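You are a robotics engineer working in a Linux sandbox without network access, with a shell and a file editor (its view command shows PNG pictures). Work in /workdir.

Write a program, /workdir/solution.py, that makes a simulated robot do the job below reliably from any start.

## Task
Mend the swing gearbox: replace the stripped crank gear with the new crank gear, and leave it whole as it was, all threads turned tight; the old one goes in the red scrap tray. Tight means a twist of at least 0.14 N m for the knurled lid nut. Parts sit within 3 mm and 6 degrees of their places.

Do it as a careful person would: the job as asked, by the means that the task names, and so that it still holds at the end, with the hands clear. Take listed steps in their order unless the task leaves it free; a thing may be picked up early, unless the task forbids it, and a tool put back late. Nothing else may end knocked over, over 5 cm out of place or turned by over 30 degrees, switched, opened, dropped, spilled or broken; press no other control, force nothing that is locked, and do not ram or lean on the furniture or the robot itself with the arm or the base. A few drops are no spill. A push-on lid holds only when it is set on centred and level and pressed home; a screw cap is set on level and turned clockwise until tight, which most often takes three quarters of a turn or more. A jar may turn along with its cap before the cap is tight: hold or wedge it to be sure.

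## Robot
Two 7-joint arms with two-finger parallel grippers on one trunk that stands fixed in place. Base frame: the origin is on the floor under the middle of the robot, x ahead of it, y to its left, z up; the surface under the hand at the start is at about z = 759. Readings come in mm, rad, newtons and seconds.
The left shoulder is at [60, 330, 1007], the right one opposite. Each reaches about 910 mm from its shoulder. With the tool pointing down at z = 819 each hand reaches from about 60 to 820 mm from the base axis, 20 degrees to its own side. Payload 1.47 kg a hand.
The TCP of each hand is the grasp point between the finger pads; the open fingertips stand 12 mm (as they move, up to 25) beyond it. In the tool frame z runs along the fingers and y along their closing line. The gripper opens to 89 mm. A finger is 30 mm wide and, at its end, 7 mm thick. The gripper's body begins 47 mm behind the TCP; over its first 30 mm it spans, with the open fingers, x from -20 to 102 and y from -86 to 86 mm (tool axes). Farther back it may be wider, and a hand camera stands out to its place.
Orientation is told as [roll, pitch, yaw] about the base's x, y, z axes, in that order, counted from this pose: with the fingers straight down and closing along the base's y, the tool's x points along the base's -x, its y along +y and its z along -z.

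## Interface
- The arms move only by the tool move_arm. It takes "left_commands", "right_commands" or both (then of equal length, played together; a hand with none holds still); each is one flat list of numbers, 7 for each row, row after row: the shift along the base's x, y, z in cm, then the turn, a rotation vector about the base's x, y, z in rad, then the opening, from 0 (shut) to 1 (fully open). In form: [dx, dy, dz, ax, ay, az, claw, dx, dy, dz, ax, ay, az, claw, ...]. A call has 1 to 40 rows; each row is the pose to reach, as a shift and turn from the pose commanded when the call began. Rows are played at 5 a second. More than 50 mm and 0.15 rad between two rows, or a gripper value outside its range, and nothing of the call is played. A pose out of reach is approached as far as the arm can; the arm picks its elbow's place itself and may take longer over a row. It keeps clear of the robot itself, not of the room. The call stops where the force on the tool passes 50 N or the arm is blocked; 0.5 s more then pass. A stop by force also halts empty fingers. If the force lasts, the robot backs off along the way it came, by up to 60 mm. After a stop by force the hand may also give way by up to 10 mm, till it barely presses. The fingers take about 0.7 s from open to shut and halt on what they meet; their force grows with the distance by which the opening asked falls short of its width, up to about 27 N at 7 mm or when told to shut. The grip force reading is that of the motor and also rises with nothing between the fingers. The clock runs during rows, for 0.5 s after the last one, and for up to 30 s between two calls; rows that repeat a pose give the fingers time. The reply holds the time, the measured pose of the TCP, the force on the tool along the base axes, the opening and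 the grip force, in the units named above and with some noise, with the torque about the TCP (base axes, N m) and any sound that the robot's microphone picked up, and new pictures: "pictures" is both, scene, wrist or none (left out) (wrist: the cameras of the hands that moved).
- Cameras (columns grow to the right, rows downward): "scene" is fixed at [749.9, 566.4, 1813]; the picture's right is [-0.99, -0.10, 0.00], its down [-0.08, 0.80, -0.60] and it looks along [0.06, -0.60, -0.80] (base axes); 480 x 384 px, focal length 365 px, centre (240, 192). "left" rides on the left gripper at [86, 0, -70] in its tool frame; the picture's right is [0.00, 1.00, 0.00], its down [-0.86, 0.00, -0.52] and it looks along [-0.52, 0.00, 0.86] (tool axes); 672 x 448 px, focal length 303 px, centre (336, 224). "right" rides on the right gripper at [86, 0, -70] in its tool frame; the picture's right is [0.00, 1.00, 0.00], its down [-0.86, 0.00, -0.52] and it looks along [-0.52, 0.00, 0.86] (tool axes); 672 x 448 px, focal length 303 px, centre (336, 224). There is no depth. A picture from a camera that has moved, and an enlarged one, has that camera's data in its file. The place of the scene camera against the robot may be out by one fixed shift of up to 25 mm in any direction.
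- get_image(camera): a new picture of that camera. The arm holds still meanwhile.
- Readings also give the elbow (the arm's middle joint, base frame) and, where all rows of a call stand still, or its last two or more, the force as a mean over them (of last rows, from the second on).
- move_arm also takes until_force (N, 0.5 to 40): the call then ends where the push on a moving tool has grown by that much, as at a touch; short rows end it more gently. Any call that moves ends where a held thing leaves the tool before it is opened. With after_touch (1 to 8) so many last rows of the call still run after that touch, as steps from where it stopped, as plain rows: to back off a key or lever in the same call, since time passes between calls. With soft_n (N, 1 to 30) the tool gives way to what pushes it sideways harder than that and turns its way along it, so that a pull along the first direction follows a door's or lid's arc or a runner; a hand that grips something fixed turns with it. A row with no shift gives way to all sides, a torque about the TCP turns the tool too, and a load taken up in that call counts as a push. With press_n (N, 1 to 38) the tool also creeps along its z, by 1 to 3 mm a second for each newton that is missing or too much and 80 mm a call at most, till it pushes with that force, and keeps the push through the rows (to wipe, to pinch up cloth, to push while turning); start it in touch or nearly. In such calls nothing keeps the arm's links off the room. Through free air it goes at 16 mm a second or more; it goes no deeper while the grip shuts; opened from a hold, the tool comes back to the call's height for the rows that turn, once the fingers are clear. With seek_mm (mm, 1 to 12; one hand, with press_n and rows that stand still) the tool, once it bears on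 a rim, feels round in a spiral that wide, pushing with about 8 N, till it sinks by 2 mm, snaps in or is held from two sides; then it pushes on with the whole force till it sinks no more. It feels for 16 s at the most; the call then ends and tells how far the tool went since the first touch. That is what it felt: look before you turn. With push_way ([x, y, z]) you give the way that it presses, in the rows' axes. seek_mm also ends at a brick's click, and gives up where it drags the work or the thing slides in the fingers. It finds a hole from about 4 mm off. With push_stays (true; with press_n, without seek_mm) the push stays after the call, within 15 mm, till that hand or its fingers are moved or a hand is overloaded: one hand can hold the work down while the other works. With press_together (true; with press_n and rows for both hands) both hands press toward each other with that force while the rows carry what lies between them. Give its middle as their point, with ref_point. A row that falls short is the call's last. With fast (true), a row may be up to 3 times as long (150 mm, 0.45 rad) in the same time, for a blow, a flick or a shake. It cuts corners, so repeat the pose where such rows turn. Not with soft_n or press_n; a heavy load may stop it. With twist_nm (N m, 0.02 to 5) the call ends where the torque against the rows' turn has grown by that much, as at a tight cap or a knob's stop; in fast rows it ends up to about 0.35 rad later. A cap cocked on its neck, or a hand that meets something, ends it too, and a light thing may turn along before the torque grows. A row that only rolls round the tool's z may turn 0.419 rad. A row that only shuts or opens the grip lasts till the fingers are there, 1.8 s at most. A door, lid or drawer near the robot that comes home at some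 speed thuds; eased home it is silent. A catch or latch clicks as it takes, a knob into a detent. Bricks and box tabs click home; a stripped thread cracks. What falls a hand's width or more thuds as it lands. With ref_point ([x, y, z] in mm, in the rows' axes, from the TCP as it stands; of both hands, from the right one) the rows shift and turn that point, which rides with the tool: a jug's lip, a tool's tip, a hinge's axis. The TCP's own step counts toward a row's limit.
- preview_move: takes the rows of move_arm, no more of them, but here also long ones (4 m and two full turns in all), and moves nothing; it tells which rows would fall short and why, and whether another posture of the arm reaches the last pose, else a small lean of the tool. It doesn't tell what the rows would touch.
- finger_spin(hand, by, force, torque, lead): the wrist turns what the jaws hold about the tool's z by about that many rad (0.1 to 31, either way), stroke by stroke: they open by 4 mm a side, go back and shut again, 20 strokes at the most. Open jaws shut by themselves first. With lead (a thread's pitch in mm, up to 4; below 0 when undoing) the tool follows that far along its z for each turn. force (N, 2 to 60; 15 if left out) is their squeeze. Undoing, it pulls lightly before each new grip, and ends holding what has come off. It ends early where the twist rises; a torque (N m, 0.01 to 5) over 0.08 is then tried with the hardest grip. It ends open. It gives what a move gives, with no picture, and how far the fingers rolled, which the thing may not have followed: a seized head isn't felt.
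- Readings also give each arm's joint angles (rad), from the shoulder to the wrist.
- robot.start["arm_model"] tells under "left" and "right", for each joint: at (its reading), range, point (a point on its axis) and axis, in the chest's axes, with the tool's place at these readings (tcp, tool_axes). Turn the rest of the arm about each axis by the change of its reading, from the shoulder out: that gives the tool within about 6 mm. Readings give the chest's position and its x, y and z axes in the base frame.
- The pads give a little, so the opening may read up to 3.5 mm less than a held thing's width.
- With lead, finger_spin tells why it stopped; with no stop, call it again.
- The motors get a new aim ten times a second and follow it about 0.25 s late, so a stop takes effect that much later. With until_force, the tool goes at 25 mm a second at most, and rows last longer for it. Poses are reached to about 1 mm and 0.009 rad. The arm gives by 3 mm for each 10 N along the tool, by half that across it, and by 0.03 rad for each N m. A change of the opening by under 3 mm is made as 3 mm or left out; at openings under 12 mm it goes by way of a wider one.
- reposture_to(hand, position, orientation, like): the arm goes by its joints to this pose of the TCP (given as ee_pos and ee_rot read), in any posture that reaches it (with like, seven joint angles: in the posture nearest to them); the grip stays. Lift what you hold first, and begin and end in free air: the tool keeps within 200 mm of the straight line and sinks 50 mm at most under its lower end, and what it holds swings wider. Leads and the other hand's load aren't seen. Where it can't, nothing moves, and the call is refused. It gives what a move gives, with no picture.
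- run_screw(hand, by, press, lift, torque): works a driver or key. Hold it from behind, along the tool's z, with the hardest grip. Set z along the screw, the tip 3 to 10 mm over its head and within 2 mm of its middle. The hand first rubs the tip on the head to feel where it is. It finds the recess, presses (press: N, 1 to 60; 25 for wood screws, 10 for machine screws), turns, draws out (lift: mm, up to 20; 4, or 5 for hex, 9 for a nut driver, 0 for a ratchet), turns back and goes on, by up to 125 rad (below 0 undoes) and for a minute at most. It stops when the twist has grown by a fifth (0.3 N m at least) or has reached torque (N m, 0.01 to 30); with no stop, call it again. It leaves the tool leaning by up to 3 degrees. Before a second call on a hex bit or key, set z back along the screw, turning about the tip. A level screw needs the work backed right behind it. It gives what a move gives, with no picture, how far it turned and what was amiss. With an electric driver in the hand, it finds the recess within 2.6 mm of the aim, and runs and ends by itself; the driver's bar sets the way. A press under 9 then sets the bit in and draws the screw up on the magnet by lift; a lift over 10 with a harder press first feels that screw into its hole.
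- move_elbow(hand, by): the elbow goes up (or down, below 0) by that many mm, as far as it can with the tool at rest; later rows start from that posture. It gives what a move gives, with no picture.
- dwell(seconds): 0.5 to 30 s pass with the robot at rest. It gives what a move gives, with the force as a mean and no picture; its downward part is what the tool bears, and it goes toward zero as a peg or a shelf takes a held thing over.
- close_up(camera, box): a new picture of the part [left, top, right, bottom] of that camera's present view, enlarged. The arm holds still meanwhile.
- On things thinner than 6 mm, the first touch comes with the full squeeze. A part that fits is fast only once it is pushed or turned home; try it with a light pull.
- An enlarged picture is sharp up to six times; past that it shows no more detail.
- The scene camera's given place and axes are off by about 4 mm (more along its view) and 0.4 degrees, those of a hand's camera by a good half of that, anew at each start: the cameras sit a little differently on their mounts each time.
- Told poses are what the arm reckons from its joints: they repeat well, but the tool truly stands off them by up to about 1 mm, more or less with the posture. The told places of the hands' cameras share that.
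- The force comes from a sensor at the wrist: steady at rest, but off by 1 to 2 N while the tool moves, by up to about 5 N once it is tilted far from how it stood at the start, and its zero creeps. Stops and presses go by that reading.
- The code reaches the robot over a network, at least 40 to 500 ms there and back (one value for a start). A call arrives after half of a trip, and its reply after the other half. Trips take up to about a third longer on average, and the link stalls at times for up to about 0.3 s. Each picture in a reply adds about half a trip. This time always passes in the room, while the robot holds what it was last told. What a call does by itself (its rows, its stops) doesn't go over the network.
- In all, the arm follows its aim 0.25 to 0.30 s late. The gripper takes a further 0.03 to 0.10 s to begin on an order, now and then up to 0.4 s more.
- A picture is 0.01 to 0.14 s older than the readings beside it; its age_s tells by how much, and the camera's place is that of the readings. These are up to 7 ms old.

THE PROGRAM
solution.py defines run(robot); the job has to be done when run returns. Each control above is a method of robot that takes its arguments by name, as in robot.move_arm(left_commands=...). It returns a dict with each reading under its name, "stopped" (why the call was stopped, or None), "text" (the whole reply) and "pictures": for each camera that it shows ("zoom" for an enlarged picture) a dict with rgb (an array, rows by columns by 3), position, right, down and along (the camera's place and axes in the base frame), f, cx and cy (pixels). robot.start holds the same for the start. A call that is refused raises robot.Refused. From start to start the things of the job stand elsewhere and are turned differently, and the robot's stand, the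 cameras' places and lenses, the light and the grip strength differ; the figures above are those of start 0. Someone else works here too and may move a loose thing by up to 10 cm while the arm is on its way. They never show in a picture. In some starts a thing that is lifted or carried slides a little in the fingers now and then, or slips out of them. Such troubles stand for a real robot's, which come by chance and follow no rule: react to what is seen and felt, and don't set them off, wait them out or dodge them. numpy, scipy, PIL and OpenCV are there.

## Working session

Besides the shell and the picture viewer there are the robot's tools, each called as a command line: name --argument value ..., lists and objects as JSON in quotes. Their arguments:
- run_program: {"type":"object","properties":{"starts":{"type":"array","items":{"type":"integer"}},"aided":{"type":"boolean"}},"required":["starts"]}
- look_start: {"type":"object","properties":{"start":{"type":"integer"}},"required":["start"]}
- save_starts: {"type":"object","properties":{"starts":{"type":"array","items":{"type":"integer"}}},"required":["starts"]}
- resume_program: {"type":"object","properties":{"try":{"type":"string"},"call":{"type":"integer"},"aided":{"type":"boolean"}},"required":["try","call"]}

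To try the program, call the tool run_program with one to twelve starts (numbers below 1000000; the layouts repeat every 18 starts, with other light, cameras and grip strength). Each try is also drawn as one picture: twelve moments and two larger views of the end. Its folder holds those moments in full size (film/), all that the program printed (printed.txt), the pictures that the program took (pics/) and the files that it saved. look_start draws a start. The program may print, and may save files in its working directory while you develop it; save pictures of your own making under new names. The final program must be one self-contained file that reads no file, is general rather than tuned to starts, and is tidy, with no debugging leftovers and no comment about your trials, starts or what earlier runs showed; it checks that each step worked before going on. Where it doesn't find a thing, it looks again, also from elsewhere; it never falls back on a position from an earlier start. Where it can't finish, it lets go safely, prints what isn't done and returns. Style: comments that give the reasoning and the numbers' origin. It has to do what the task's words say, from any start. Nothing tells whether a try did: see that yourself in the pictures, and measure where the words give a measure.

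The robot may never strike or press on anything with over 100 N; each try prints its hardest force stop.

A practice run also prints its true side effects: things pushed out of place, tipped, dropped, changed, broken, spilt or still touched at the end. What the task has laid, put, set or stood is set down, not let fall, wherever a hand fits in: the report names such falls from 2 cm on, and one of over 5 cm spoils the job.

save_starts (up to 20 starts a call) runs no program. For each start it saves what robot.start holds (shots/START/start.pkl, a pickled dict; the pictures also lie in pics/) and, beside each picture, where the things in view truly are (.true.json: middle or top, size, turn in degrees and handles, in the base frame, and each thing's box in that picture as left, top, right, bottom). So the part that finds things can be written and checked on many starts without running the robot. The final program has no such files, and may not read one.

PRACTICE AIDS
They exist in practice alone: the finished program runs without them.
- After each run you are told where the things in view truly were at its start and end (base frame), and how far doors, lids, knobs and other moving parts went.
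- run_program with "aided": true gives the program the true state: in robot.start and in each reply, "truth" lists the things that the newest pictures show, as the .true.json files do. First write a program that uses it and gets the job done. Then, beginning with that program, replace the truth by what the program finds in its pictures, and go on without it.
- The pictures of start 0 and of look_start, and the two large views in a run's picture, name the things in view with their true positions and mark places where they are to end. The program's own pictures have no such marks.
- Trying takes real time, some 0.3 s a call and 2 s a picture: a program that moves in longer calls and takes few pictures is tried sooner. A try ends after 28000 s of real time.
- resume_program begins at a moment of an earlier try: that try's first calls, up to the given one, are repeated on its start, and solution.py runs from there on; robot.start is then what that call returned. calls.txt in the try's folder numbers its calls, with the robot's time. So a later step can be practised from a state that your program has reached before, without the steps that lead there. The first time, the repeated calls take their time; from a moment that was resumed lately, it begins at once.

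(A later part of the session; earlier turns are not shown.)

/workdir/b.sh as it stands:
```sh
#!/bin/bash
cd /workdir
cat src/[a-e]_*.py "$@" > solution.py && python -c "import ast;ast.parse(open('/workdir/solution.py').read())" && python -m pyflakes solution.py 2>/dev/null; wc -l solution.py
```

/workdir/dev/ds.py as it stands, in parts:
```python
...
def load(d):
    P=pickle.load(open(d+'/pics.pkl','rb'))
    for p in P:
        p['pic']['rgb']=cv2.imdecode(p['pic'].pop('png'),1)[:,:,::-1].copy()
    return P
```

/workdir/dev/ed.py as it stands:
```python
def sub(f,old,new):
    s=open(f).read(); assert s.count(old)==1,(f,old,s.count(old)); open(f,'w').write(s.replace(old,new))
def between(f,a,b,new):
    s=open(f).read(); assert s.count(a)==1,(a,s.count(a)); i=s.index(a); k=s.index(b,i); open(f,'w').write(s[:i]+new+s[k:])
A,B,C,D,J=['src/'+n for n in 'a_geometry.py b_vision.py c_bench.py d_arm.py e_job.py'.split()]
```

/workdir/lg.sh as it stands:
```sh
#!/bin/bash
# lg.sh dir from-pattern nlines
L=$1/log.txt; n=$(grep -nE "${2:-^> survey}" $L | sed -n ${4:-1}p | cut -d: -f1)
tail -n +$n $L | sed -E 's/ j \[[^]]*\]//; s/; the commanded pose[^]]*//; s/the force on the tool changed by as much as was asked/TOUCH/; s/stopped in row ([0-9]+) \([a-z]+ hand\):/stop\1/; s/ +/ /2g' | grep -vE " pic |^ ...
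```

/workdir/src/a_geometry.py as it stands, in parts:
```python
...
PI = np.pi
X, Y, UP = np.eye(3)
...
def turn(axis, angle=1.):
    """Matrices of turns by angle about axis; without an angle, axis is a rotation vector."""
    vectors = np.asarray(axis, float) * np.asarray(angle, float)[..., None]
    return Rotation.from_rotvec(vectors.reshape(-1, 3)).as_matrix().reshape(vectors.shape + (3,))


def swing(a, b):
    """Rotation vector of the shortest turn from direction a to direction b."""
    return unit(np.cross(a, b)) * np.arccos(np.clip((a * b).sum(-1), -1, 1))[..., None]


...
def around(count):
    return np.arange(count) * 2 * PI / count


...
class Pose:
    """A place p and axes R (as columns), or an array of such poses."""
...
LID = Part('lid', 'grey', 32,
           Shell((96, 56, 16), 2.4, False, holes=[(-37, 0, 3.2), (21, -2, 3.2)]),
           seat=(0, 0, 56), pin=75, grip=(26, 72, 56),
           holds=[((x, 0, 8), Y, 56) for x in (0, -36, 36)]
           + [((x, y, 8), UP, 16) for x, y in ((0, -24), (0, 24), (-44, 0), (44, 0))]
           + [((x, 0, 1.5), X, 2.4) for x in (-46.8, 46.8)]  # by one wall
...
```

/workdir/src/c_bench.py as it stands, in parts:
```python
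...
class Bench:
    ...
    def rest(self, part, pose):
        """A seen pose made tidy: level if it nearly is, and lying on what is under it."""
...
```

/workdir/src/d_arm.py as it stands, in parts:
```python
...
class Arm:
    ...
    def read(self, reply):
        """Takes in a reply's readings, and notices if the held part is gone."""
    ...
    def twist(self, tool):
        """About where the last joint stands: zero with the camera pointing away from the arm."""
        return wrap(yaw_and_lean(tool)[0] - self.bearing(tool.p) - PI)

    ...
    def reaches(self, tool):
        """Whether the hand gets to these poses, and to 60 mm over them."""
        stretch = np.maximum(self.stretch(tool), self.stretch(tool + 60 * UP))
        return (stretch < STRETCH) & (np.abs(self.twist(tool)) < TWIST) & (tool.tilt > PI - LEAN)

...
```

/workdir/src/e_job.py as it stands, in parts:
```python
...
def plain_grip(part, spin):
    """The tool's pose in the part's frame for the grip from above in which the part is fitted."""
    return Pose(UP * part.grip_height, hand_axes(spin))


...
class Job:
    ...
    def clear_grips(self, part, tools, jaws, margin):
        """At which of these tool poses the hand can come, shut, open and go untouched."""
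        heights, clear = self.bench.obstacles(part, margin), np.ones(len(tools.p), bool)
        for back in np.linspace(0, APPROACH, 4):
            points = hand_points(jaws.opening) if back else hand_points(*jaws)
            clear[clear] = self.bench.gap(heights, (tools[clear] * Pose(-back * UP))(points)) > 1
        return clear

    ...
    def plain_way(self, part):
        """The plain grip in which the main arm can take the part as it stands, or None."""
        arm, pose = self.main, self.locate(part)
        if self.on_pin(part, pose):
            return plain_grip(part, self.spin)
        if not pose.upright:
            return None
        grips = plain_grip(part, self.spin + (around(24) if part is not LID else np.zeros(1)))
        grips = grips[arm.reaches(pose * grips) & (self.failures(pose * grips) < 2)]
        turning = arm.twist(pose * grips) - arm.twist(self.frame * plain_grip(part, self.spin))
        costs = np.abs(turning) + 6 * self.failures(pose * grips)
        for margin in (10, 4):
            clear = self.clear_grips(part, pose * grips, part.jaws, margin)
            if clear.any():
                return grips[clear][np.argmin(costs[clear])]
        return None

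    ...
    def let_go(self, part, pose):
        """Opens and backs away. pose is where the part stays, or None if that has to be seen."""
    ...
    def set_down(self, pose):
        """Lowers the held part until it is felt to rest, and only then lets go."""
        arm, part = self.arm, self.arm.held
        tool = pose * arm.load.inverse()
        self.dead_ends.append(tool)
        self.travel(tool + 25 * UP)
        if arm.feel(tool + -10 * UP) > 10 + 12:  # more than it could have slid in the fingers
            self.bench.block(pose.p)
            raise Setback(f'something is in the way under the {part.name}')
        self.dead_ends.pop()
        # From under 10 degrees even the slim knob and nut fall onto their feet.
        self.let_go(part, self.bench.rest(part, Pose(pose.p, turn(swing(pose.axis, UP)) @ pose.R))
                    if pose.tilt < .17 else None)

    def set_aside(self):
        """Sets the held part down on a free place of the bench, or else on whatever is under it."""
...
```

run_program --starts '[20002,31337,45678,52341,66061,70007,81234,99991,123456,234567,345679,456790]' --aided true

```text
start 20002: the program ran to its end; ended at 717 s after 231 calls; force stops 0; side effects: none; picture: runs/058_start20002/film.png
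truly, at the start (base frame, mm): new crank gear middle [519.0, -99.0, 772.0], turned -85.0 degrees; gearbox lid middle [610.0, -142.0, 823.0], turned -90.0 degrees; knurled lid nut middle [610.0, -105.0, 841.0], turned -90.0 degrees; swing knob middle [608.0, -163.0, 847.0], turned -90.0 degrees; swing scrap top [572.0, 39.0, 763.0], turned 8.0 degrees; red scrap tray middle [572.0, 39.0, 771.0], turned 8.0 degrees
truly, at the end (base frame, mm): new crank gear middle [608.0, -136.0, 812.0], turned -95.0 degrees; gearbox lid middle [611.0, -142.0, 823.0], turned -90.0 degrees; knurled lid nut middle [610.0, -105.0, 841.0], turned 17.0 degrees; swing knob middle [608.0, -163.0, 847.0], turned -90.0 degrees; stripped crank gear middle [573.0, 36.0, 776.0], turned -90.0 degrees; swing scrap top [572.0, 39.0, 763.0], turned 8.0 degrees
truly, parts that move: press ram slides from 0 (shut) to 44 (open) mm: -0 at the start, -0 to -0 on the way, -0 at the end; press lever turns from 0 (shut) to 115 (open) degrees: -0 at the start, -0 to -0 on the way, -0 at the end; left front guard clip turns from 0 (shut) to 90 (open) degrees: 90 at the start, 90 to 90 on the way, 90 at the end
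fit the new crank gear: the fingers did not close on the new crank gear; trying again
The gearbox is mended.
calls 231 clock 717.3 cpu 41

start 31337: the program ran to its end; ended at 642 s after 202 calls; force stops 0; side effects: none; picture: runs/058_start31337/film.png
truly, at the start (base frame, mm): new crank gear middle [472.0, -200.0, 772.0], turned -108.0 degrees; gearbox lid middle [560.0, -192.0, 823.0], turned -90.0 degrees; knurled lid nut middle [560.0, -155.0, 841.0], turned -90.0 degrees; swing knob middle [558.0, -213.0, 847.0], turned -90.0 degrees; swing scrap top [532.0, -52.0, 763.0], turned -83.0 degrees; red scrap tray middle [532.0, -52.0, 771.0], turned -83.0 degrees
truly, at the end (base frame, mm): new crank gear middle [558.0, -186.0, 812.0], turned -107.0 degrees; gearbox lid middle [560.0, -191.0, 823.0], turned -90.0 degrees; knurled lid nut middle [560.0, -155.0, 841.0], turned -59.0 degrees; swing knob middle [558.0, -213.0, 847.0], turned -90.0 degrees; stripped crank gear middle [533.0, -62.0, 776.0], turned -90.0 degrees; swing scrap top [532.0, -52.0, 763.0], turned -83.0 degrees
truly, parts that move: press ram slides from 0 (shut) to 44 (open) mm: -0 at the start, -0 to -0 on the way, -0 at the end; press lever turns from 0 (shut) to 115 (open) degrees: -0 at the start, -0 to -0 on the way, -0 at the end
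The gearbox is mended.
calls 202 clock 642.0 cpu 29

start 45678: the program ran to its end; ended at 716 s after 221 calls; force stops 0; side effects: none; picture: runs/058_start45678/film.png
truly, at the start (base frame, mm): new crank gear middle [649.0, 28.0, 772.0], turned -41.0 degrees; gearbox lid middle [610.0, -142.0, 823.0], turned -90.0 degrees; knurled lid nut middle [610.0, -105.0, 841.0], turned -90.0 degrees; swing knob middle [608.0, -163.0, 847.0], turned -90.0 degrees; swing scrap top [531.0, -23.0, 763.0], turned 49.0 degrees; red scrap tray middle [531.0, -23.0, 771.0], turned 49.0 degrees
truly, at the end (base frame, mm): new crank gear middle [608.0, -136.0, 812.0], turned -32.0 degrees; gearbox lid middle [611.0, -142.0, 823.0], turned -90.0 degrees; knurled lid nut middle [610.0, -105.0, 841.0], turned -98.0 degrees; swing knob middle [608.0, -163.0, 847.0], turned -91.0 degrees; stripped crank gear middle [536.0, -17.0, 776.0], turned -90.0 degrees; swing scrap top [531.0, -22.0, 763.0], turned 49.0 degrees
truly, parts that move: press ram slides from 0 (shut) to 44 (open) mm: -0 at the start, -0 to -0 on the way, -0 at the end; press lever turns from 0 (shut) to 115 (open) degrees: -0 at the start, -0 to -0 on the way, -0 at the end
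fit the new crank gear: the fingers did not close on the new crank gear; trying again
The gearbox is mended.
calls 221 clock 716.1 cpu 41

start 52341: the program ran to its end; ended at 653 s after 233 calls; force stops 0; side effects: none; picture: runs/058_start52341/film.png
truly, at the start (base frame, mm): new crank gear middle [689.0, -8.0, 772.0], turned 33.0 degrees; gearbox lid middle [660.0, -92.0, 823.0], turned -90.0 degrees; knurled lid nut middle [660.0, -55.0, 841.0], turned -90.0 degrees; swing knob middle [658.0, -113.0, 847.0], turned -90.0 degrees; swing scrap top [568.0, 112.0, 763.0], turned -70.0 degrees; red scrap tray middle [568.0, 112.0, 771.0], turned -70.0 degrees
truly, at the end (base frame, mm): new crank gear middle [658.0, -86.0, 812.0], turned 34.0 degrees; gearbox lid middle [661.0, -92.0, 823.0], turned -90.0 degrees; knurled lid nut middle [660.0, -55.0, 841.0], turned -63.0 degrees; swing knob middle [658.0, -113.0, 847.0], turned -60.0 degrees; stripped crank gear middle [571.0, 107.0, 776.0], turned -90.0 degrees; swing scrap top [568.0, 112.0, 763.0], turned -70.0 degrees
truly, parts that move: press ram slides from 0 (shut) to 44 (open) mm: -0 at the start, -0 to -0 on the way, -0 at the end
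screw the lid nut tight: the fingers did not close on the lid nut; trying again
The gearbox is mended.
calls 233 clock 652.8 cpu 43

start 66061: the program ran to its end; ended at 667 s after 207 calls; force stops 0; side effects: none; picture: runs/058_start66061/film.png
truly, at the start (base frame, mm): new crank gear middle [674.0, 16.0, 772.0], turned -141.0 degrees; gearbox lid middle [610.0, -142.0, 823.0], turned -90.0 degrees; knurled lid nut middle [610.0, -105.0, 841.0], turned -90.0 degrees; swing knob middle [608.0, -163.0, 847.0], turned -90.0 degrees; swing scrap top [511.0, -113.0, 763.0], turned -101.0 degrees; red scrap tray middle [511.0, -113.0, 771.0], turned -101.0 degrees
truly, at the end (base frame, mm): new crank gear middle [608.0, -136.0, 812.0], turned -155.0 degrees; gearbox lid middle [611.0, -142.0, 823.0], turned -90.0 degrees; knurled lid nut middle [610.0, -105.0, 841.0], turned 16.0 degrees; swing knob middle [608.0, -163.0, 847.0], turned -90.0 degrees; stripped crank gear middle [516.0, -112.0, 776.0], turned -75.0 degrees; swing scrap top [511.0, -113.0, 763.0], turned -101.0 degrees
truly, parts that move: press ram slides from 0 (shut) to 44 (open) mm: -0 at the start, -0 to -0 on the way, -0 at the end; press lever turns from 0 (shut) to 115 (open) degrees: -0 at the start, -0 to -0 on the way, -0 at the end
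The gearbox is mended.
calls 207 clock 667.3 cpu 28

start 70007: the program ran to its end; ended at 666 s after 207 calls; force stops 0; side effects: none; picture: runs/058_start70007/film.png
truly, at the start (base frame, mm): new crank gear middle [468.0, 399.0, 772.0], turned 22.0 degrees; gearbox lid middle [567.0, 437.0, 823.0], turned -45.0 degrees; knurled lid nut middle [541.0, 463.0, 841.0], turned -45.0 degrees; swing knob middle [581.0, 421.0, 847.0], turned -45.0 degrees; swing scrap top [428.0, 561.0, 763.0], turned 173.0 degrees; red scrap tray middle [428.0, 561.0, 771.0], turned 173.0 degrees
truly, at the end (base frame, mm): new crank gear middle [562.0, 440.0, 812.0], turned 21.0 degrees; worm wheel middle [581.0, 420.0, 812.0], turned -30.0 degrees; gearbox lid middle [567.0, 437.0, 823.0], turned -45.0 degrees; knurled lid nut middle [541.0, 463.0, 841.0], turned -48.0 degrees; swing knob middle [581.0, 421.0, 847.0], turned -45.0 degrees; stripped crank gear middle [437.0, 558.0, 776.0], turned -45.0 degrees; swing scrap top [428.0, 561.0, 763.0], turned 173.0 degrees; red scrap tray middle [428.0, 561.0, 771.0], turned 173.0 degrees
truly, parts that move: press ram slides from 0 (shut) to 44 (open) mm: -0 at the start, -0 to -0 on the way, -0 at the end; press lever turns from 0 (shut) to 115 (open) degrees: -0 at the start, -0 to -0 on the way, -0 at the end
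The gearbox is mended.
calls 207 clock 666.3 cpu 29

start 81234: the program ran to its end; ended at 653 s after 198 calls; force stops 0; side effects: none; picture: runs/058_start81234/film.png
truly, at the start (base frame, mm): new crank gear middle [647.0, 138.0, 772.0], turned 40.0 degrees; gearbox lid middle [610.0, -42.0, 823.0], turned -90.0 degrees; knurled lid nut middle [610.0, -5.0, 841.0], turned -90.0 degrees; swing knob middle [608.0, -63.0, 847.0], turned -90.0 degrees; swing scrap top [505.0, 47.0, 763.0], turned -92.0 degrees; red scrap tray middle [505.0, 47.0, 771.0], turned -92.0 degrees
truly, at the end (base frame, mm): new crank gear middle [608.0, -36.0, 812.0], turned 25.0 degrees; worm wheel middle [608.0, -63.0, 812.0], turned -90.0 degrees; gearbox lid middle [611.0, -43.0, 823.0], turned -90.0 degrees; knurled lid nut middle [610.0, -5.0, 841.0], turned -99.0 degrees; swing knob middle [608.0, -63.0, 847.0], turned -90.0 degrees; stripped crank gear middle [507.0, 47.0, 776.0], turned -90.0 degrees; swing scrap top [505.0, 47.0, 763.0], turned -92.0 degrees
truly, parts that move: press ram slides from 0 (shut) to 44 (open) mm: -0 at the start, -0 to -0 on the way, -0 at the end
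The gearbox is mended.
calls 198 clock 653.2 cpu 29

start 99991: the program ran to its end; ended at 625 s after 196 calls; force stops 0; side effects: none; picture: runs/058_start99991/film.png
truly, at the start (base frame, mm): new crank gear middle [674.0, 15.0, 772.0], turned -141.0 degrees; gearbox lid middle [610.0, -142.0, 823.0], turned -90.0 degrees; knurled lid nut middle [610.0, -105.0, 841.0], turned -90.0 degrees; swing knob middle [608.0, -163.0, 847.0], turned -90.0 degrees; swing scrap top [511.0, -113.0, 763.0], turned -101.0 degrees; red scrap tray middle [511.0, -113.0, 771.0], turned -101.0 degrees
truly, at the end (base frame, mm): new crank gear middle [608.0, -136.0, 812.0], turned -155.0 degrees; gearbox lid middle [610.0, -143.0, 823.0], turned -90.0 degrees; knurled lid nut middle [610.0, -105.0, 841.0], turned 15.0 degrees; swing knob middle [608.0, -163.0, 847.0], turned -91.0 degrees; stripped crank gear middle [516.0, -112.0, 776.0], turned -75.0 degrees; swing scrap top [511.0, -113.0, 763.0], turned -101.0 degrees
truly, parts that move: press ram slides from 0 (shut) to 44 (open) mm: -0 at the start, -0 to -0 on the way, -0 at the end; press lever turns from 0 (shut) to 115 (open) degrees: -0 at the start, -0 to -0 on the way, -0 at the end
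The gearbox is mended.
calls 196 clock 625.0 cpu 29

start 123456: the program ran to its end; ended at 695 s after 220 calls; force stops 0; side effects: none; picture: runs/058_start123456/film.png
truly, at the start (base frame, mm): new crank gear middle [649.0, 28.0, 772.0], turned -41.0 degrees; gearbox lid middle [610.0, -142.0, 823.0], turned -90.0 degrees; knurled lid nut middle [610.0, -105.0, 841.0], turned -90.0 degrees; swing knob middle [608.0, -163.0, 847.0], turned -90.0 degrees; swing scrap top [531.0, -23.0, 763.0], turned 49.0 degrees; red scrap tray middle [531.0, -23.0, 771.0], turned 49.0 degrees
truly, at the end (base frame, mm): new crank gear middle [608.0, -136.0, 812.0], turned -56.0 degrees; gearbox lid middle [610.0, -141.0, 823.0], turned -90.0 degrees; knurled lid nut middle [610.0, -105.0, 841.0], turned 15.0 degrees; swing knob middle [608.0, -163.0, 847.0], turned -90.0 degrees; stripped crank gear middle [536.0, -17.0, 776.0], turned -90.0 degrees; swing scrap top [531.0, -22.0, 763.0], turned 49.0 degrees
truly, parts that move: press ram slides from 0 (shut) to 44 (open) mm: -0 at the start, -0 to -0 on the way, -0 at the end; press lever turns from 0 (shut) to 115 (open) degrees: -0 at the start, -0 to -0 on the way, -0 at the end
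fit the lid: it slipped out of the fingers; trying again
The gearbox is mended.
calls 220 clock 694.7 cpu 46

start 234567: the program ran to its end; ended at 582 s after 193 calls; force stops 0; side effects: none; picture: runs/058_start234567/film.png
truly, at the start (base frame, mm): new crank gear middle [589.0, 42.0, 772.0], turned 131.0 degrees; gearbox lid middle [660.0, -92.0, 823.0], turned -90.0 degrees; knurled lid nut middle [660.0, -55.0, 841.0], turned -90.0 degrees; swing knob middle [658.0, -113.0, 847.0], turned -90.0 degrees; swing scrap top [563.0, -89.0, 763.0], turned 180.0 degrees; red scrap tray middle [563.0, -89.0, 771.0], turned 180.0 degrees
truly, at the end (base frame, mm): new crank gear middle [658.0, -86.0, 812.0], turned 116.0 degrees; gearbox lid middle [660.0, -91.0, 823.0], turned -89.0 degrees; knurled lid nut middle [660.0, -55.0, 841.0], turned -50.0 degrees; swing knob middle [658.0, -113.0, 847.0], turned -90.0 degrees; stripped crank gear middle [575.0, -86.0, 776.0], turned -90.0 degrees; swing scrap top [563.0, -89.0, 763.0], turned 180.0 degrees
truly, parts that move: press ram slides from 0 (shut) to 44 (open) mm: -0 at the start, -0 to -0 on the way, -0 at the end
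The gearbox is mended.
calls 193 clock 581.9 cpu 29

start 345679: the program ran to its end; ended at 649 s after 202 calls; force stops 0; side effects: none; picture: runs/058_start345679/film.png
truly, at the start (base frame, mm): new crank gear middle [633.0, 100.0, 772.0], turned 24.0 degrees; gearbox lid middle [560.0, -92.0, 823.0], turned -90.0 degrees; knurled lid nut middle [560.0, -55.0, 841.0], turned -90.0 degrees; swing knob middle [558.0, -113.0, 847.0], turned -90.0 degrees; swing scrap top [501.0, 36.0, 763.0], turned -87.0 degrees; red scrap tray middle [501.0, 36.0, 771.0], turned -87.0 degrees
truly, at the end (base frame, mm): new crank gear middle [558.0, -86.0, 812.0], turned -3.0 degrees; worm wheel middle [558.0, -113.0, 812.0], turned -90.0 degrees; gearbox lid middle [560.0, -91.0, 823.0], turned -91.0 degrees; knurled lid nut middle [560.0, -55.0, 841.0], turned -112.0 degrees; swing knob middle [558.0, -113.0, 847.0], turned 104.0 degrees; stripped crank gear middle [504.0, 37.0, 776.0], turned -90.0 degrees; swing scrap top [501.0, 36.0, 763.0], turned -87.0 degrees
truly, parts that move: press ram slides from 0 (shut) to 44 (open) mm: -0 at the start, -0 to -0 on the way, -0 at the end
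The gearbox is mended.
calls 202 clock 648.9 cpu 29

start 456790: the program ran to its end; ended at 617 s after 196 calls; force stops 0; side effects: none; picture: runs/058_start456790/film.png
truly, at the start (base frame, mm): new crank gear middle [519.0, -99.0, 772.0], turned -85.0 degrees; gearbox lid middle [610.0, -142.0, 823.0], turned -90.0 degrees; knurled lid nut middle [610.0, -105.0, 841.0], turned -90.0 degrees; swing knob middle [608.0, -163.0, 847.0], turned -90.0 degrees; swing scrap top [572.0, 39.0, 763.0], turned 8.0 degrees; red scrap tray middle [572.0, 39.0, 771.0], turned 8.0 degrees
truly, at the end (base frame, mm): new crank gear middle [608.0, -136.0, 812.0], turned -98.0 degrees; gearbox lid middle [610.0, -142.0, 823.0], turned -90.0 degrees; knurled lid nut middle [610.0, -105.0, 841.0], turned 15.0 degrees; swing knob middle [608.0, -163.0, 847.0], turned -79.0 degrees; stripped crank gear middle [563.0, 35.0, 776.0], turned -90.0 degrees; swing scrap top [572.0, 39.0, 763.0], turned 8.0 degrees
truly, parts that move: press ram slides from 0 (shut) to 44 (open) mm: -0 at the start, -0 to -0 on the way, -0 at the end; press lever turns from 0 (shut) to 115 (open) degrees: -0 at the start, -0 to -0 on the way, -0 at the end
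The gearbox is mended.
calls 196 clock 617.3 cpu 29
```

```bash
cd /workdir && python - <<'EOF'
exec(open('dev/ed.py').read())
sub(J,"""        # From under 10 degrees even the slim knob and nut fall onto their feet.
        self.let_go(part, self.bench.rest(part, Pose(pose.p, turn(swing(pose.axis, UP)) @ pose.R))
                    if pose.tilt < .17 else None)
""","""        # From under 10 degrees even the slim knob and nut fall onto their feet.
        level = turn(swing(pose.axis, UP)) @ pose.R
        standing = Pose(self.bench.rest(part, Pose(pose.p, level)).p, level)
        self.let_go(part, standing if pose.tilt < .17 else None)
""")
sub(J,"""        grips = plain_grip(part, self.spin + (around(24) if part is not LID else np.zeros(1)))
        grips = grips[arm.reaches(pose * grips) & (self.failures(pose * grips) < 2)]
        turning = arm.twist(pose * grips) - arm.twist(self.frame * plain_grip(part, self.spin))
        costs = np.abs(turning) + 6 * self.failures(pose * grips)
        for margin in (10, 4):
            clear = self.clear_grips(part, pose * grips, part.jaws, margin)
""","""        # A round part can be taken from any side. Taken as before, it goes back turned as it was;
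        # failing that, the wrist should have little to turn on the way.
        spins = around(1 if part is LID else 24)
        grips = plain_grip(part, self.spin + spins)
        tools = pose * grips
        failures = self.failures(tools)
        turning = arm.twist(tools) - arm.twist(self.frame * grips[0])
        costs = np.where(spins, PI + np.abs(turning), 0) + 10 * failures
        for margin in (10, 4):
            clear = self.clear_grips(part, tools, part.jaws, margin)
            clear &= arm.reaches(tools) & (failures < 2)
""")
EOF
sed -n '/def plain_way/,/return None$/p' src/e_job.py | head -5; cat dev/drophook.py; ./b.sh dev/hook.py
```

```text
    def plain_way(self, part):
        """The plain grip in which the main arm can take the part as it stands, or None."""
        arm, pose = self.main, self.locate(part)
        if self.on_pin(part, pose):
            return plain_grip(part, self.spin)

# ---- forced drops (dev only) ----
_DROP=dict(p=.45,n=8,parts=None,chain=.15)
_SEED=0
_rng=[None]; _dropped=[]
_move=Arm.move
def _dmove(s,*goals,opening=None):
    if _rng[0] is None: _rng[0]=np.random.default_rng(int(s.robot.start['pictures']['scene']['rgb'].sum())+_SEED)
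    r=_rng[0]
    if s.held and _DROP['n']>0 and length((goals[-1].p-s.tool.p)[:2])>30 and (not _DROP['parts'] or s.held.name in _DROP['parts']) and r.random()<(_DROP['chain'] if s.held.name in _dropped else _DROP['p']):
        _DROP['n']-=1; _dropped.append(s.held.name)
        poses=s.route(goals,step=25)[:40]; k=r.integers(0,len(poses)-1)
        poses=poses[:k+3]
        rows=np.array(s.commands(poses)[s.side+'_commands']).reshape(-1,7); rows[k:,6]=min(1,(s.opening+12)/OPEN)
        name=s.held.name; s.held=None
        s.read(s.robot.move_arm(**{s.side+'_commands':rows.ravel().tolist()})); s.claw=0; s.play([s.tool]*4)
        _log('FORCED DROP',name,_JOB[0].frame.local(poses[k].p))
        raise Setback('dropped')
    return _move(s,*goals,opening=opening)
Arm.move=_dmove
def _persist(self,task,step):
    n=0; out=[]
    try:
        while n<7:
            try:
                if self.arm and self.arm.held: self.set_aside()
                return step()
            except Setback as e:
                out.append(str(e)); n+=str(e)!='dropped'
        raise Stuck('too often')
    finally:
        del _dropped[:]
        if out: print(task+':','; '.join(out))
Job.persist=_persist
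1823 solution.py
```

run_program --starts '[79]' --aided true

```text
start 79: the program ran to its end; ended at 624 s after 213 calls; force stops 0; side effects: none; picture: runs/059_start79/film.png
truly, at the start (base frame, mm): new crank gear middle [633.0, 100.0, 772.0], turned 24.0 degrees; gearbox lid middle [560.0, -92.0, 823.0], turned -90.0 degrees; knurled lid nut middle [560.0, -55.0, 841.0], turned -90.0 degrees; swing knob middle [558.0, -113.0, 847.0], turned -90.0 degrees; swing scrap top [501.0, 35.0, 763.0], turned -87.0 degrees; red scrap tray middle [501.0, 35.0, 771.0], turned -87.0 degrees
truly, at the end (base frame, mm): new crank gear middle [558.0, -86.0, 812.0], turned 87.0 degrees; worm wheel middle [558.0, -113.0, 812.0], turned -89.0 degrees; gearbox lid middle [561.0, -92.0, 823.0], turned -90.0 degrees; knurled lid nut middle [560.0, -55.0, 841.0], turned -80.0 degrees; swing knob middle [558.0, -113.0, 847.0], turned 90.0 degrees; stripped crank gear middle [503.0, 37.0, 776.0], turned -90.0 degrees; swing scrap top [501.0, 35.0, 763.0], turned -87.0 degrees
truly, parts that move: press ram slides from 0 (shut) to 44 (open) mm: -0 at the start, -0 to -0 on the way, -0 at the end
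The gearbox is mended.
calls 213 clock 624.2 cpu 30
```

```bash
cd /workdir && grep -E "> (take|set_down|insert) |< plain_way" runs/059_start79/log.txt | cut -c1-150; ./lg.sh runs/059_start79 "> take knob" 16
```

```text
 < plain_way <[ 0.  0. 35.] yaw 0 lean 0> 0.0s 
 > take knob <[ 0.  0. 35.] yaw 0 lean 0> [40,22] 
  > set_down <[ 471.1 -158.2  758.6] hd -135 tilt 0.0> 
 < plain_way <[ 0.  0. 35.] yaw 180 lean 0> 0.0s 
 < plain_way <[ 0.  0. 32.] yaw 0 lean 0> 0.0s 
 > take lid nut <[ 0.  0. 32.] yaw 0 lean 0> [36,21.30] 
  > set_down <[626.7  22.1 758.6] hd -105 tilt 0.0> 
 < plain_way <[ 0.  0. 32.] yaw 0 lean 0> 0.0s 
 < plain_way <[ 0.  0. 26.] yaw 0 lean 0> 0.0s 
 > take lid <[ 0.  0. 26.] yaw 0 lean 0> [72,56] 
  > set_down <[446.9 -86.2 758.6] hd -120 tilt 0.0> 
 < plain_way <[ 0.  0. 26.] yaw 0 lean 0> 0.0s 
 < plain_way <[ 0.   0.  42.5] yaw 0 lean 0> 0.0s 
 > take worm wheel <[ 0.   0.  42.5] yaw 0 lean 0> [28,13] 
  > set_down <[662.8 -25.8 758.6] hd -105 tilt 0.0> 
 < plain_way <[ 0.   0.  42.5] yaw 0 lean 0> 0.0s 
 < plain_way <[ 0.  0. 38.] yaw 0 lean 0> 0.0s 
 > take stripped crank gear <[ 0.  0. 38.] yaw 0 lean 0> [28,13] 
 > set_down <[502.7  37.9 762.6] hd -90 tilt 0.0> 
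 < plain_way <[ 0.  0. 38.] yaw -45 lean 0> 0.0s 
 > take new crank gear <[ 0.  0. 38.] yaw -45 lean 0> [28,13] 
 > insert new crank gear <[559.  -85.7 798.6] hd -90 tilt 0.0> 
 < plain_way <[ 0.   0.  42.5] yaw 0 lean 0> 0.0s 
 > take worm wheel <[ 0.   0.  42.5] yaw 0 lean 0> [28,13] 
 > insert worm wheel <[ 559.  -112.4  798.6] hd -90 tilt 0.0> 
 < plain_way <[ 0.  0. 26.] yaw 0 lean 0> 0.0s 
 > take lid <[ 0.  0. 26.] yaw 0 lean 0> [72,56] 
 > insert lid <[560.4 -91.3 814.6] hd -90 tilt 0.0> 
 < plain_way <[ 0.  0. 32.] yaw 0 lean 0> 0.0s 
 > take lid nut <[ 0.  0. 32.] yaw 0 lean 0> [36,21.30] 
 > insert lid nut <[560.8 -55.2 830.6] hd -90 tilt 0.0> 
 < plain_way <[ 0.  0. 35.] yaw 180 lean 0> 0.0s 
 > take knob <[ 0.  0. 35.] yaw 180 lean 0> [40,22] 
 > insert knob <[ 558.8 -113.   832.6] hd -90 tilt 0.0> 
 > take knob <[ 0. 0. 35.] yaw 0 lean 0> [40,22] 
  #24 t73.5 l 32r <[ 559.1 -112.5 912.1] yaw -90 lean 0> F [0.1 0.1 0.1] w 40.0 e 174 
   judge inspect knob 1.77 <[ 558.8 -113. 832.6] hd -90 tilt 0.0> ERR [ 0.84 -0.03 -0.4 ]
  #26 t74.9 l 2r <[ 558.1 -112.7 898.2] yaw -90 lean 0> F [ 0.2 -0.4 0. ] w 40.0 e 173 
  #27 t76.3 l 4r <[ 559.4 -113.2 897.3] yaw -90 lean 0> F [-0.2 -0.4 0.2] w 40.0 e 171 
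  #28 t77.7 l 4r <[ 558.2 -112.8 898.1] yaw -90 lean 0> F [ 0. -0.4 0.1] w 40.0 e 175 
  #29 t79.1 l 4r <[ 559.4 -113.3 897.3] yaw -90 lean 0> F [ 0. -0.3 -0.1] w 40.0 e 171 
  #30 t82.0 l 11r <[ 558.4 -112.3 868. ] yaw -90 lean 0> F [ 0.1 -0.1 0. ] w 40.0 e 168 {'until_force': 5} 
  #31 t83.5 l 3r <[ 558. -112.3 868.1] yaw -90 lean 0> F [-1.8 0.2 0.5] w 21.9 e 168 
  #32 t86.8 l 13r <[ 558.8 -113.2 901.9] yaw -90 lean 0> F [-0.1 -0.2 0. ] w 21.9 e 173 {'until_force': 35} ['heard: pop']
 > set_aside 
  > resting_place left knob <[-0.7 0.1 35.5] yaw 0 lean 0> [40,22] [0. 0. 1.] <[ 558.8 -113.2 901.9] yaw -90 lean 0> 
  < resting_place <[ 471.1 -158.2 758.6] hd -135 tilt 0.0> 0.3s 
  > set_down <[ 471.1 -158.2 758.6] hd -135 tilt 0.0> 
   #33 t89.9 l 11r <[ 471. -157. 818.] yaw -135 lean 0> F [-0.3 0.1 0. ] w 21.9 e 184 
   #34 t92.7 l 13r <[ 472.1 -158.3 793.8] yaw -135 lean 0> F [ 0.1 -0.3 0.5] w 21.9 e 175 {'until_force': 3} ["stop11 TOUCH]
```

```bash
cd /workdir && python - <<'EOF'
exec(open('dev/ed.py').read())
sub(J,"for margin in (10, 4):","for margin in (6, 4):")
EOF
./b.sh dev/hook.py dev/drophook.py
```

```text
1857 solution.py
```

run_program --starts '[97,101,106,111]' --aided true

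```text
start 97: the program ran to its end; ended at 1418 s after 487 calls; force stops 0; side effects: none; picture: runs/060_start97/film.png
truly, at the start (base frame, mm): new crank gear middle [633.0, 100.0, 772.0], turned 24.0 degrees; gearbox lid middle [560.0, -92.0, 823.0], turned -90.0 degrees; knurled lid nut middle [560.0, -55.0, 841.0], turned -90.0 degrees; swing knob middle [558.0, -113.0, 847.0], turned -90.0 degrees; swing scrap top [501.0, 35.0, 763.0], turned -87.0 degrees; red scrap tray middle [501.0, 35.0, 771.0], turned -87.0 degrees
truly, at the end (base frame, mm): new crank gear middle [558.0, -86.0, 812.0], turned 3.0 degrees; worm wheel middle [558.0, -113.0, 812.0], turned -90.0 degrees; gearbox lid middle [560.0, -91.0, 823.0], turned -90.0 degrees; knurled lid nut middle [560.0, -55.0, 841.0], turned 19.0 degrees; swing knob middle [558.0, -113.0, 847.0], turned -9.0 degrees; stripped crank gear middle [506.0, 38.0, 776.0], turned -90.0 degrees; swing scrap top [504.0, 51.0, 763.0], turned -85.0 degrees
truly, parts that move: press ram slides from 0 (shut) to 44 (open) mm: -0 at the start, -0 to -0 on the way, -0 at the end
pull the knob off: dropped
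unscrew the lid nut: dropped
lift the lid off: dropped; dropped; it slipped out of the fingers; dropped
lift the worm wheel out: dropped
fit the new crank gear: dropped
fit the lid: it slipped out of the fingers
The gearbox is mended.
calls 487 clock 1418.3 cpu 199

start 101: the program ran to its end; ended at 466 s after 161 calls; force stops 0; side effects: none; picture: runs/060_start101/film.png
truly, at the start (base frame, mm): new crank gear middle [516.0, 151.0, 772.0], turned 71.0 degrees; gearbox lid middle [560.0, -92.0, 823.0], turned -90.0 degrees; knurled lid nut middle [560.0, -55.0, 841.0], turned -90.0 degrees; swing knob middle [558.0, -113.0, 847.0], turned -90.0 degrees; swing scrap top [470.0, -16.0, 763.0], turned -102.0 degrees; red scrap tray middle [470.0, -16.0, 771.0], turned -102.0 degrees
truly, at the end (base frame, mm): new crank gear middle [516.0, 151.0, 772.0], turned 71.0 degrees; worm wheel middle [558.0, -113.0, 812.0], turned -90.0 degrees; gearbox lid middle [637.0, 18.0, 767.0], turned -52.0 degrees; knurled lid nut middle [569.0, -9.0, 769.0], turned -117.0 degrees; swing knob middle [688.0, -142.0, 773.0], turned -9.0 degrees; stripped crank gear middle [558.0, -86.0, 812.0], turned -90.0 degrees; swing scrap top [470.0, -16.0, 763.0], turned -102.0 degrees
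truly, parts that move: press ram slides from 0 (shut) to 44 (open) mm: -0 at the start, -0 to -0 on the way, -0 at the end; press lever turns from 0 (shut) to 115 (open) degrees: -0 at the start, -0 to -0 on the way, -0 at the end
pull the knob off: dropped
unscrew the lid nut: dropped
lift the lid off: the arm was stopped: out of reach; the arm was stopped: out of reach; the arm was stopped: out of reach; the arm was stopped: out of reach; the arm was stopped: out of reach; the arm was stopped: out of reach; the arm was stopped: out of reach
Giving up: too often. Not done: lift the lid off; lift the worm wheel out; put the stripped gear into the scrap tray; fit the new crank gear; fit the worm wheel; fit the lid; screw the lid nut tight; push the knob home.
calls 161 clock 465.5 cpu 67

start 106: the program ran to its end; ended at 897 s after 322 calls; force stops 0; side effects: none; picture: runs/060_start106/film.png
truly, at the start (base frame, mm): new crank gear middle [413.0, -307.0, 772.0], turned -55.0 degrees; gearbox lid middle [510.0, -192.0, 823.0], turned -90.0 degrees; knurled lid nut middle [510.0, -155.0, 841.0], turned -90.0 degrees; swing knob middle [508.0, -213.0, 847.0], turned -90.0 degrees; swing scrap top [605.0, -58.0, 763.0], turned -26.0 degrees
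truly, at the end (base frame, mm): new crank gear middle [508.0, -186.0, 812.0], turned -54.0 degrees; gearbox lid middle [511.0, -192.0, 823.0], turned -90.0 degrees; knurled lid nut middle [510.0, -155.0, 841.0], turned -24.0 degrees; swing knob middle [508.0, -213.0, 847.0], turned -91.0 degrees; stripped crank gear middle [604.0, -53.0, 776.0], turned -62.0 degrees; swing scrap top [606.0, -56.0, 763.0], turned -26.0 degrees
truly, parts that move: press ram slides from 0 (shut) to 44 (open) mm: -0 at the start, -0 to -0 on the way, -0 at the end; press lever turns from 0 (shut) to 115 (open) degrees: -0 at the start, -0 to -0 on the way, -0 at the end
unscrew the lid nut: dropped
put the stripped gear into the scrap tray: dropped; dropped
fit the worm wheel: dropped
The gearbox is mended.
calls 322 clock 896.6 cpu 99

start 111: the program ran to its end; ended at 1116 s after 403 calls; force stops 0; side effects: none; picture: runs/060_start111/film.png
truly, at the start (base frame, mm): new crank gear middle [597.0, 90.0, 772.0], turned 138.0 degrees; gearbox lid middle [510.0, -92.0, 823.0], turned -90.0 degrees; knurled lid nut middle [510.0, -55.0, 841.0], turned -90.0 degrees; swing knob middle [508.0, -113.0, 847.0], turned -90.0 degrees; swing scrap top [502.0, 58.0, 763.0], turned 92.0 degrees; red scrap tray middle [502.0, 58.0, 771.0], turned 92.0 degrees
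truly, at the end (base frame, mm): new crank gear middle [508.0, -86.0, 812.0], turned 108.0 degrees; worm wheel middle [508.0, -113.0, 812.0], turned 158.0 degrees; gearbox lid middle [510.0, -93.0, 823.0], turned -90.0 degrees; knurled lid nut middle [510.0, -55.0, 841.0], turned -94.0 degrees; swing knob middle [508.0, -113.0, 847.0], turned -90.0 degrees; stripped crank gear middle [504.0, 54.0, 776.0], turned -42.0 degrees; swing scrap top [502.0, 58.0, 763.0], turned 92.0 degrees
truly, parts that move: press ram slides from 0 (shut) to 44 (open) mm: -0 at the start, -0 to -0 on the way, -0 at the end
put the stripped gear into the scrap tray: dropped; dropped
fit the worm wheel: the worm wheel is not where it was; dropped
fit the lid: dropped
The gearbox is mended.
calls 403 clock 1115.5 cpu 154
```

```bash
cd /workdir && n=$(grep -n "out of reach" runs/060_start101/log.txt | head -1 | cut -d: -f1); sed -n "$((n-12)),$((n+16))p" runs/060_start101/log.txt | cut -c1-330; python - <<'EOF'
import pickle
P=pickle.load(open('/workdir/runs/060_start97/pics.pkl','rb'))
last=None
for i,p in enumerate(P):
    for o in p['truth'] or []:
        if o['name']=='red scrap tray' and o['centre']!=last: last=o['centre']; print(i,p['tag'],last)
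EOF
```

```text
  #85 preview every row is in reach
  > take knob <[-17.1   0.   32.9] yaw 0 lean 38> [38,22] 
   #86 t193.8 l 30r <[ 687.3 -115.6  827.9] yaw 90 lean 36> F [ 0.2 -0.5 -1. ] w 38.4 j [-0.77  0.96 -0.9 ] e 27  
   > inspect knob <[ 687.1 -168.8  766. ] hd 90 tilt 73.4> [8,8,0] [2,2,0.90,0.06,0.06,0.05] 
    #87 pic 26
    judge inspect knob 1.94 <[ 684.5 -169.7  764.9] hd 90 tilt 74.4> ERR [-2.21 -0.2  -0.36]
   < inspect <[ 684.5 -169.7  764.9] hd 90 tilt 74.4> 0.4s ERR [-2.21 -0.2  -0.36]
   #88 t195.3 l 2r <[ 685.7 -124.8  814.5] yaw 89 lean 37> F [ 0.4 -0.6 -0.9] w 38.4 j [-0.75  0.96 -0.93] e 17  
   #89 t198.3 l 12r <[ 684.9 -141.9  789.9] yaw 89 lean 37> F [ 0.2 -0.6 -1. ] w 38.4 j [-0.74  0.94 -0.96] e -1 {'until_force': 5} 
   #90 t199.9 l 3r <[ 685.  -142.8  790. ] yaw 89 lean 37> F [ 0.1 -0.7 -0.8] w 22.3 j [-0.74  0.94 -0.97] e -1  
   #91 t201.6 l 5r <[ 685.3 -142.4  800.3] yaw 89 lean 37> F [ 0.  -0.6 -1.2] w 22.3 j [-0.74  0.95 -0.96] e 5 {'until_force': 12} 
  > set_down <[ 686.5 -145.3  759.3] hd -75 tilt 0.0> 
   #92 t203.2 l 0r <[ 685.5 -142.4  800.6] yaw 89 lean 37> F [ 0.  -0.5 -0.9] w 22.3 j [ 0.11  0.85 -1.25] e 47 {'by': 200} ['left hand out of reach, approached as far as the arm can: row 1']
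   #93 t204.4 l 2r <[ 685.3 -142.2  825.3] yaw 89 lean 37> F [ 0.3 -0.5 -1.4] w 22.1 j [ 0.11  0.88 -1.23] e 60  
   #94 t213.0 l 40r <[ 681.5 -128.7  824.8] yaw -75 lean 37> F [-0.3 -0.4 -1.5] w 22.1 j [0.77 0.63 1.84] e 125  
   #95 t214.2 l 3r <[ 681.8 -129.5  817.4] yaw -74 lean 38> F [-0.1 -0.7 -1.4] w 22.1 j [0.79 0.61 1.83] e 122  
   #96 t216.9 l 13r <[ 682.4 -129.3  791.8] yaw -75 lean 38> F [-0.1 -0.5 -1.2] w 22.1 j [0.8  0.59 1.79] e 108 {'until_force': 3} ["stopped in row 10 (left hand): the force on the tool changed by as much as was asked; the commanded pose now lies on the row's line, as far along as the tool got"]
   #97 t218.5 l 5r <[ 682.5 -129.2  791.6] yaw -75 lean 38> F [-0.3 -0.1 -0.6] w 22.1 j [0.8  0.57 1.79] e 109 {'until_force': 7} ["stopped in row 5 (left hand): the force on the tool changed by as much as was asked; the commanded pose now lies on the row's line, as far along as the tool got"]
   > let_go knob <[ 686.5 -145.3  759.3] hd -75 tilt 0.0> 
    #98 t219.9 l 3r <[ 682.5 -129.3  791.6] yaw -75 lean 38> F [-0.3 -0.6 -1.4] w 37.6 j [0.8  0.57 1.79] e 109  
    #99 t221.1 l 3r <[ 675.5 -102.9  826.8] yaw -75 lean 38> F [-0.1 -0.5 -1.6] w 37.6 j [0.82 0.58 1.75] e 147  
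 < shift None 4.7s 
 > plain_way knob 
 < plain_way <[ 0.  0. 35.] yaw 0 lean 0> 0.0s 
< take_off None 30.1s 
> take_off lid nut 
 > plain_way lid nut 
 < plain_way <[ 0.  0. 32.] yaw 0 lean 0> 0.0s 
 > withdraw left 
0 3 [501.0, 35.0, 771.0]
43 181 [502.0, 42.0, 771.0]
50 205 [504.0, 51.0, 771.0]
```

```bash
cd /workdir && n=$(grep -n "the arm was stopped" runs/060_start101/log.txt | head -1 | cut -d: -f1); sed -n "$((n-9)),$((n+6))p" runs/060_start101/log.txt | cut -c1-260; echo; awk '/#16[0-9] /{f=1} /#206 /{f=0} f' runs/060_start97/log.txt | sed -E 's/ j \[[^]]*\]//; s/; the commanded pose[^]]*//; s/the force on the tool changed by as much as was asked/TOUCH/; s/ +/ /g' | grep -vE " pic |inspect" | cut -c1-170 | head -70
```

```text
  #133 t423.5 r 12r <[560.9 -91.6 840.8] yaw -90 lean 0> F [ 0.4 -0.3  0.3] w 71.5 j [-1.18  1.38 -0.46] e 114 {'until_force': 5} 
  #134 t424.9 r 3r <[560.8 -91.4 841. ] yaw -90 lean 0> F [-0.1 -0.2  0.4] w 55.9 j [-1.18  1.38 -0.46] e 115  
  #135 t427.5 r 10r <[560.5 -91.6 865.6] yaw -90 lean 0> F [ 0.2 -0.2 -0.5] w 55.9 j [-1.14  1.41 -0.47] e 124 {'until_force': 12} 
 > set_aside 
  > resting_place right lid <[-0.1 -0.1 25.7] yaw 0 lean 0> [72,56] [0. 0. 1.] <[560.5 -91.6 865.6] yaw -90 lean 0> 
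  < resting_place <[649.7  34.5 759.3] hd -45 tilt 0.0> 0.3s 
  > set_down <[649.7  34.5 759.3] hd -45 tilt 0.0> 
   #136 t428.9 r 2r <[560.5 -91.6 870.4] yaw -90 lean 0> F [ 0.1  0.  -0.5] w 55.9 j [-1.13  1.42 -0.47] e 126  
   #137 t432.2 r 17r <[637.9  15.4 834.5] yaw -52 lean 0> F [ 0.  -0.5  0.3] w 55.9 j [-1.45  1.63 -1.22] e 41  ['right hand out of reach, approached as far as the arm can: row 13 (row 13: joint 1 at its end (1 is at the shoulder); short by 6.0 mm and 0.017 ra
  ! set_down Setback('the arm was stopped: out of reach')
 ! set_aside Setback('the arm was stopped: out of reach')
! take_off Setback('the arm was stopped: out of reach')
> set_aside 
 > resting_place right lid <[-0.1 -0.1 25.7] yaw 0 lean 0> [72,56] [0. 0. 1.] <[637.9  15.4 834.5] yaw -52 lean 0> 
 < resting_place <[613.6  58.4 759.3] hd -15 tilt 0.0> 0.3s 
 > set_down <[613.6  58.4 759.3] hd -15 tilt 0.0> 

 #161 t598.8 l 5r <[461.3 -46.3 959.7] yaw -103 lean 0> F [ 1. -0.2 -0.5] w 88.9 e 268 
 #163 t603.3 l 17r <[460.9 -46.8 959.7] yaw 137 lean 0> F [ 0.3 -0.4 -0.3] w 88.9 e 267 
 #165 t607.7 l 17r <[461.1 -46.1 960. ] yaw 17 lean 0> F [ 0.4 0.1 -0.6] w 88.9 e 267 
 recognise lid [453. -62.6 767.6] 1.76 <[448.4 -73.3 774.4] yaw 77 lean 0> ERR [-1.64 -0.33 -0.62]
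 < find None 14.6s 
 > plain_way lid 
 > shift lid 
 > resting_place left lid <[-38.4 26.8 -17.8] hd 0 tilt 60.0> [18.40,2.40] [-0.8 0.33 0.5 ] <[431. -29.9 793.7] yaw 77 lean 60> 
 < resting_place <[463.5 -78.7 807.3] hd 77 tilt 60.0> 0.1s 
 #167 preview every row is in reach
 > take lid <[-38.4 26.8 -17.8] hd 0 tilt 60.0> [18.40,2.40] 
 #168 t630.4 l 19r <[439.7 8. 815.6] yaw 77 lean 60> F [2.9 0.7 0. ] w 18.3 e 245 
 #170 t632.0 l 2r <[437.5 -5.5 806.9] yaw 77 lean 61> F [ 2.6 0.9 -0.3] w 18.3 e 238 
 #171 t633.5 l 4r <[437.1 -4.9 806.5] yaw 77 lean 61> F [2.7 1.4 0. ] w 18.3 e 238 
 #172 t635.0 l 4r <[437.2 -5.8 807. ] yaw 77 lean 61> F [2.5 1.4 0. ] w 18.3 e 238 
 #173 t636.6 l 4r <[437.2 -5.2 806.5] yaw 77 lean 61> F [2.7 1. 0.1] w 18.3 e 239 
 #174 t639.7 l 12r <[431. -31.3 792.6] yaw 76 lean 60> F [ 2.6 1.1 -0.2] w 18.3 e 229 {'until_force': 5} 
 #175 t641.3 l 3r <[431.1 -31.1 792.6] yaw 77 lean 60> F [ 2.8 1.1 -0.2] w 3.1 e 229 
 #176 t643.0 l 5r <[430.6 -31. 801.9] yaw 76 lean 60> F [ 2.6 1. -1.1] w 3.1 e 234 {'until_force': 12} 
 > set_down <[463.5 -78.7 807.3] hd 77 tilt 60.0> 
 #177 t644.3 l 3r <[431.1 -31.2 828.8] yaw 76 lean 60> F [ 2.6 1.1 -0.7] w 3.1 e 247 
 #178 t652.4 l 33r <[428.4 -55.4 878.3] yaw 62 lean 16> F [ 0.6 -0.1 -0.3] w 14.8 e 279 
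 #179 t654.1 l 4r <[428.6 -55.4 879.3] yaw 62 lean 16> F [ 0.5 -0.3 -0.4] w 0.0 e 279 
 FORCED DROP lid [ -38.14 -129.9 118.63]
 ! set_down Setback('dropped')
 ! shift Setback('dropped')
! take_off Setback('dropped')
> take_off lid 
 > find lid 
 #180 t660.6 l 29r <[ 558.8 82. 1049.5] yaw -90 lean 0> F [ 0.3 -0.3 -0.6] w 88.9 e 267 
 #182 t663.5 l 4r <[ 559.7 -41.7 1049.2] yaw -90 lean 0> F [ 0.4 -0.2 -0.3] w 88.9 e 217 
 #184 t665.3 l 4r <[ 538.3 -148.2 1047.9] yaw -90 lean 6> F [ 0.4 0.4 -0.3] w 88.9 e 172 
 #186 t668.5 l 5r <[501.1 -46. 959.8] yaw -100 lean 0> F [ 0.6 -0.3 -0.1] w 88.9 e 253 
 #188 t672.9 l 17r <[501.8 -46.4 960.1] yaw 139 lean 0> F [ 0. -0.2 -0.5] w 88.9 e 253 
 #190 t677.3 l 17r <[500.6 -46.8 959.4] yaw 19 lean 0> F [ 0.2 -0.1 -0.1] w 88.9 e 249 
 recognise lid [493. -62.6 767.6] 1.31 <[491.5 -64.6 787. ] yaw 39 lean 14> ERR [-1.52 -0.67 -0.77]
 < find None 14.7s 
 > plain_way lid 
 > shift lid 
 > resting_place left lid <[ 46.8 16. -14.2] hd -90 tilt 75.0> [18.40,2.40] [0.33 0.8 0.5 ] <[445.3 -84.9 796.8] yaw 123 lean 64> 
 < resting_place <[ 462.1 -121.6 797.9] hd 94 tilt 60.0> 0.1s 
 #192 preview every row is in reach
 > take lid <[ 46.8 16. -14.2] hd -90 tilt 75.0> [18.40,2.40] 
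 #193 t699.5 l 24r <[418.2 -54.6 816.9] yaw 123 lean 64> F [ 2.6 1.1 -0.2] w 18.7 e 189 
 #195 t701.3 l 2r <[427.3 -65.7 809.8] yaw 123 lean 64> F [ 3. 1. -0.4] w 18.7 e 181 
 #196 t702.8 l 4r <[428.9 -65.6 810.2] yaw 123 lean 64> F [2.6 1. 0. ] w 18.7 e 181 
 #197 t704.3 l 4r <[427.3 -65. 809.6] yaw 123 lean 64> F [ 2.5 0.9 -0.4] w 18.7 e 181 
 #198 t705.8 l 4r <[428.5 -65.4 811.1] yaw 123 lean 64> F [ 2.2 1.1 -0.1] w 18.7 e 181 
 #199 t709.0 l 12r <[446.2 -85.1 796. ] yaw 123 lean 64> F [ 2.5 1. -0.4] w 18.7 e 163 {'until_force': 5} 
 #200 t710.6 l 3r <[446.3 -85. 796.2] yaw 123 lean 64> F [ 2.4 1.1 -0.3] w 2.7 e 163 
 #201 t712.3 l 5r <[446.2 -85.1 805.8] yaw 123 lean 64> F [ 2.9 1. -2.9] w 3.5 e 172 {'until_force': 12} 
 > set_down <[ 462.1 -121.6 797.9] hd 94 tilt 60.0> 
 #202 t713.8 l 3r <[446.3 -85.1 855.7] yaw 123 lean 64> F [ 2.5 1.3 -0.5] w 0.0 e 214 ['stopped in row 3 (left hand): the held thing left the tool]
 ! set_down Setback('it slipped out of the fingers')
 ! shift Setback('it slipped out of the fingers')
! take_off Setback('it slipped out of the fingers')
> take_off lid 
 > find lid 
 #203 t715.0 l 2r <[446.3 -85. 867.4] yaw 123 lean 64> F [ 2.7 1.1 -0.6] w 0.0 e 223 
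 #204 t721.3 l 28r <[ 559.3 82.9 1049.9] yaw -90 lean 0> F [ 0.4 -0.2 -0.5] w 88.9 e 258 
```

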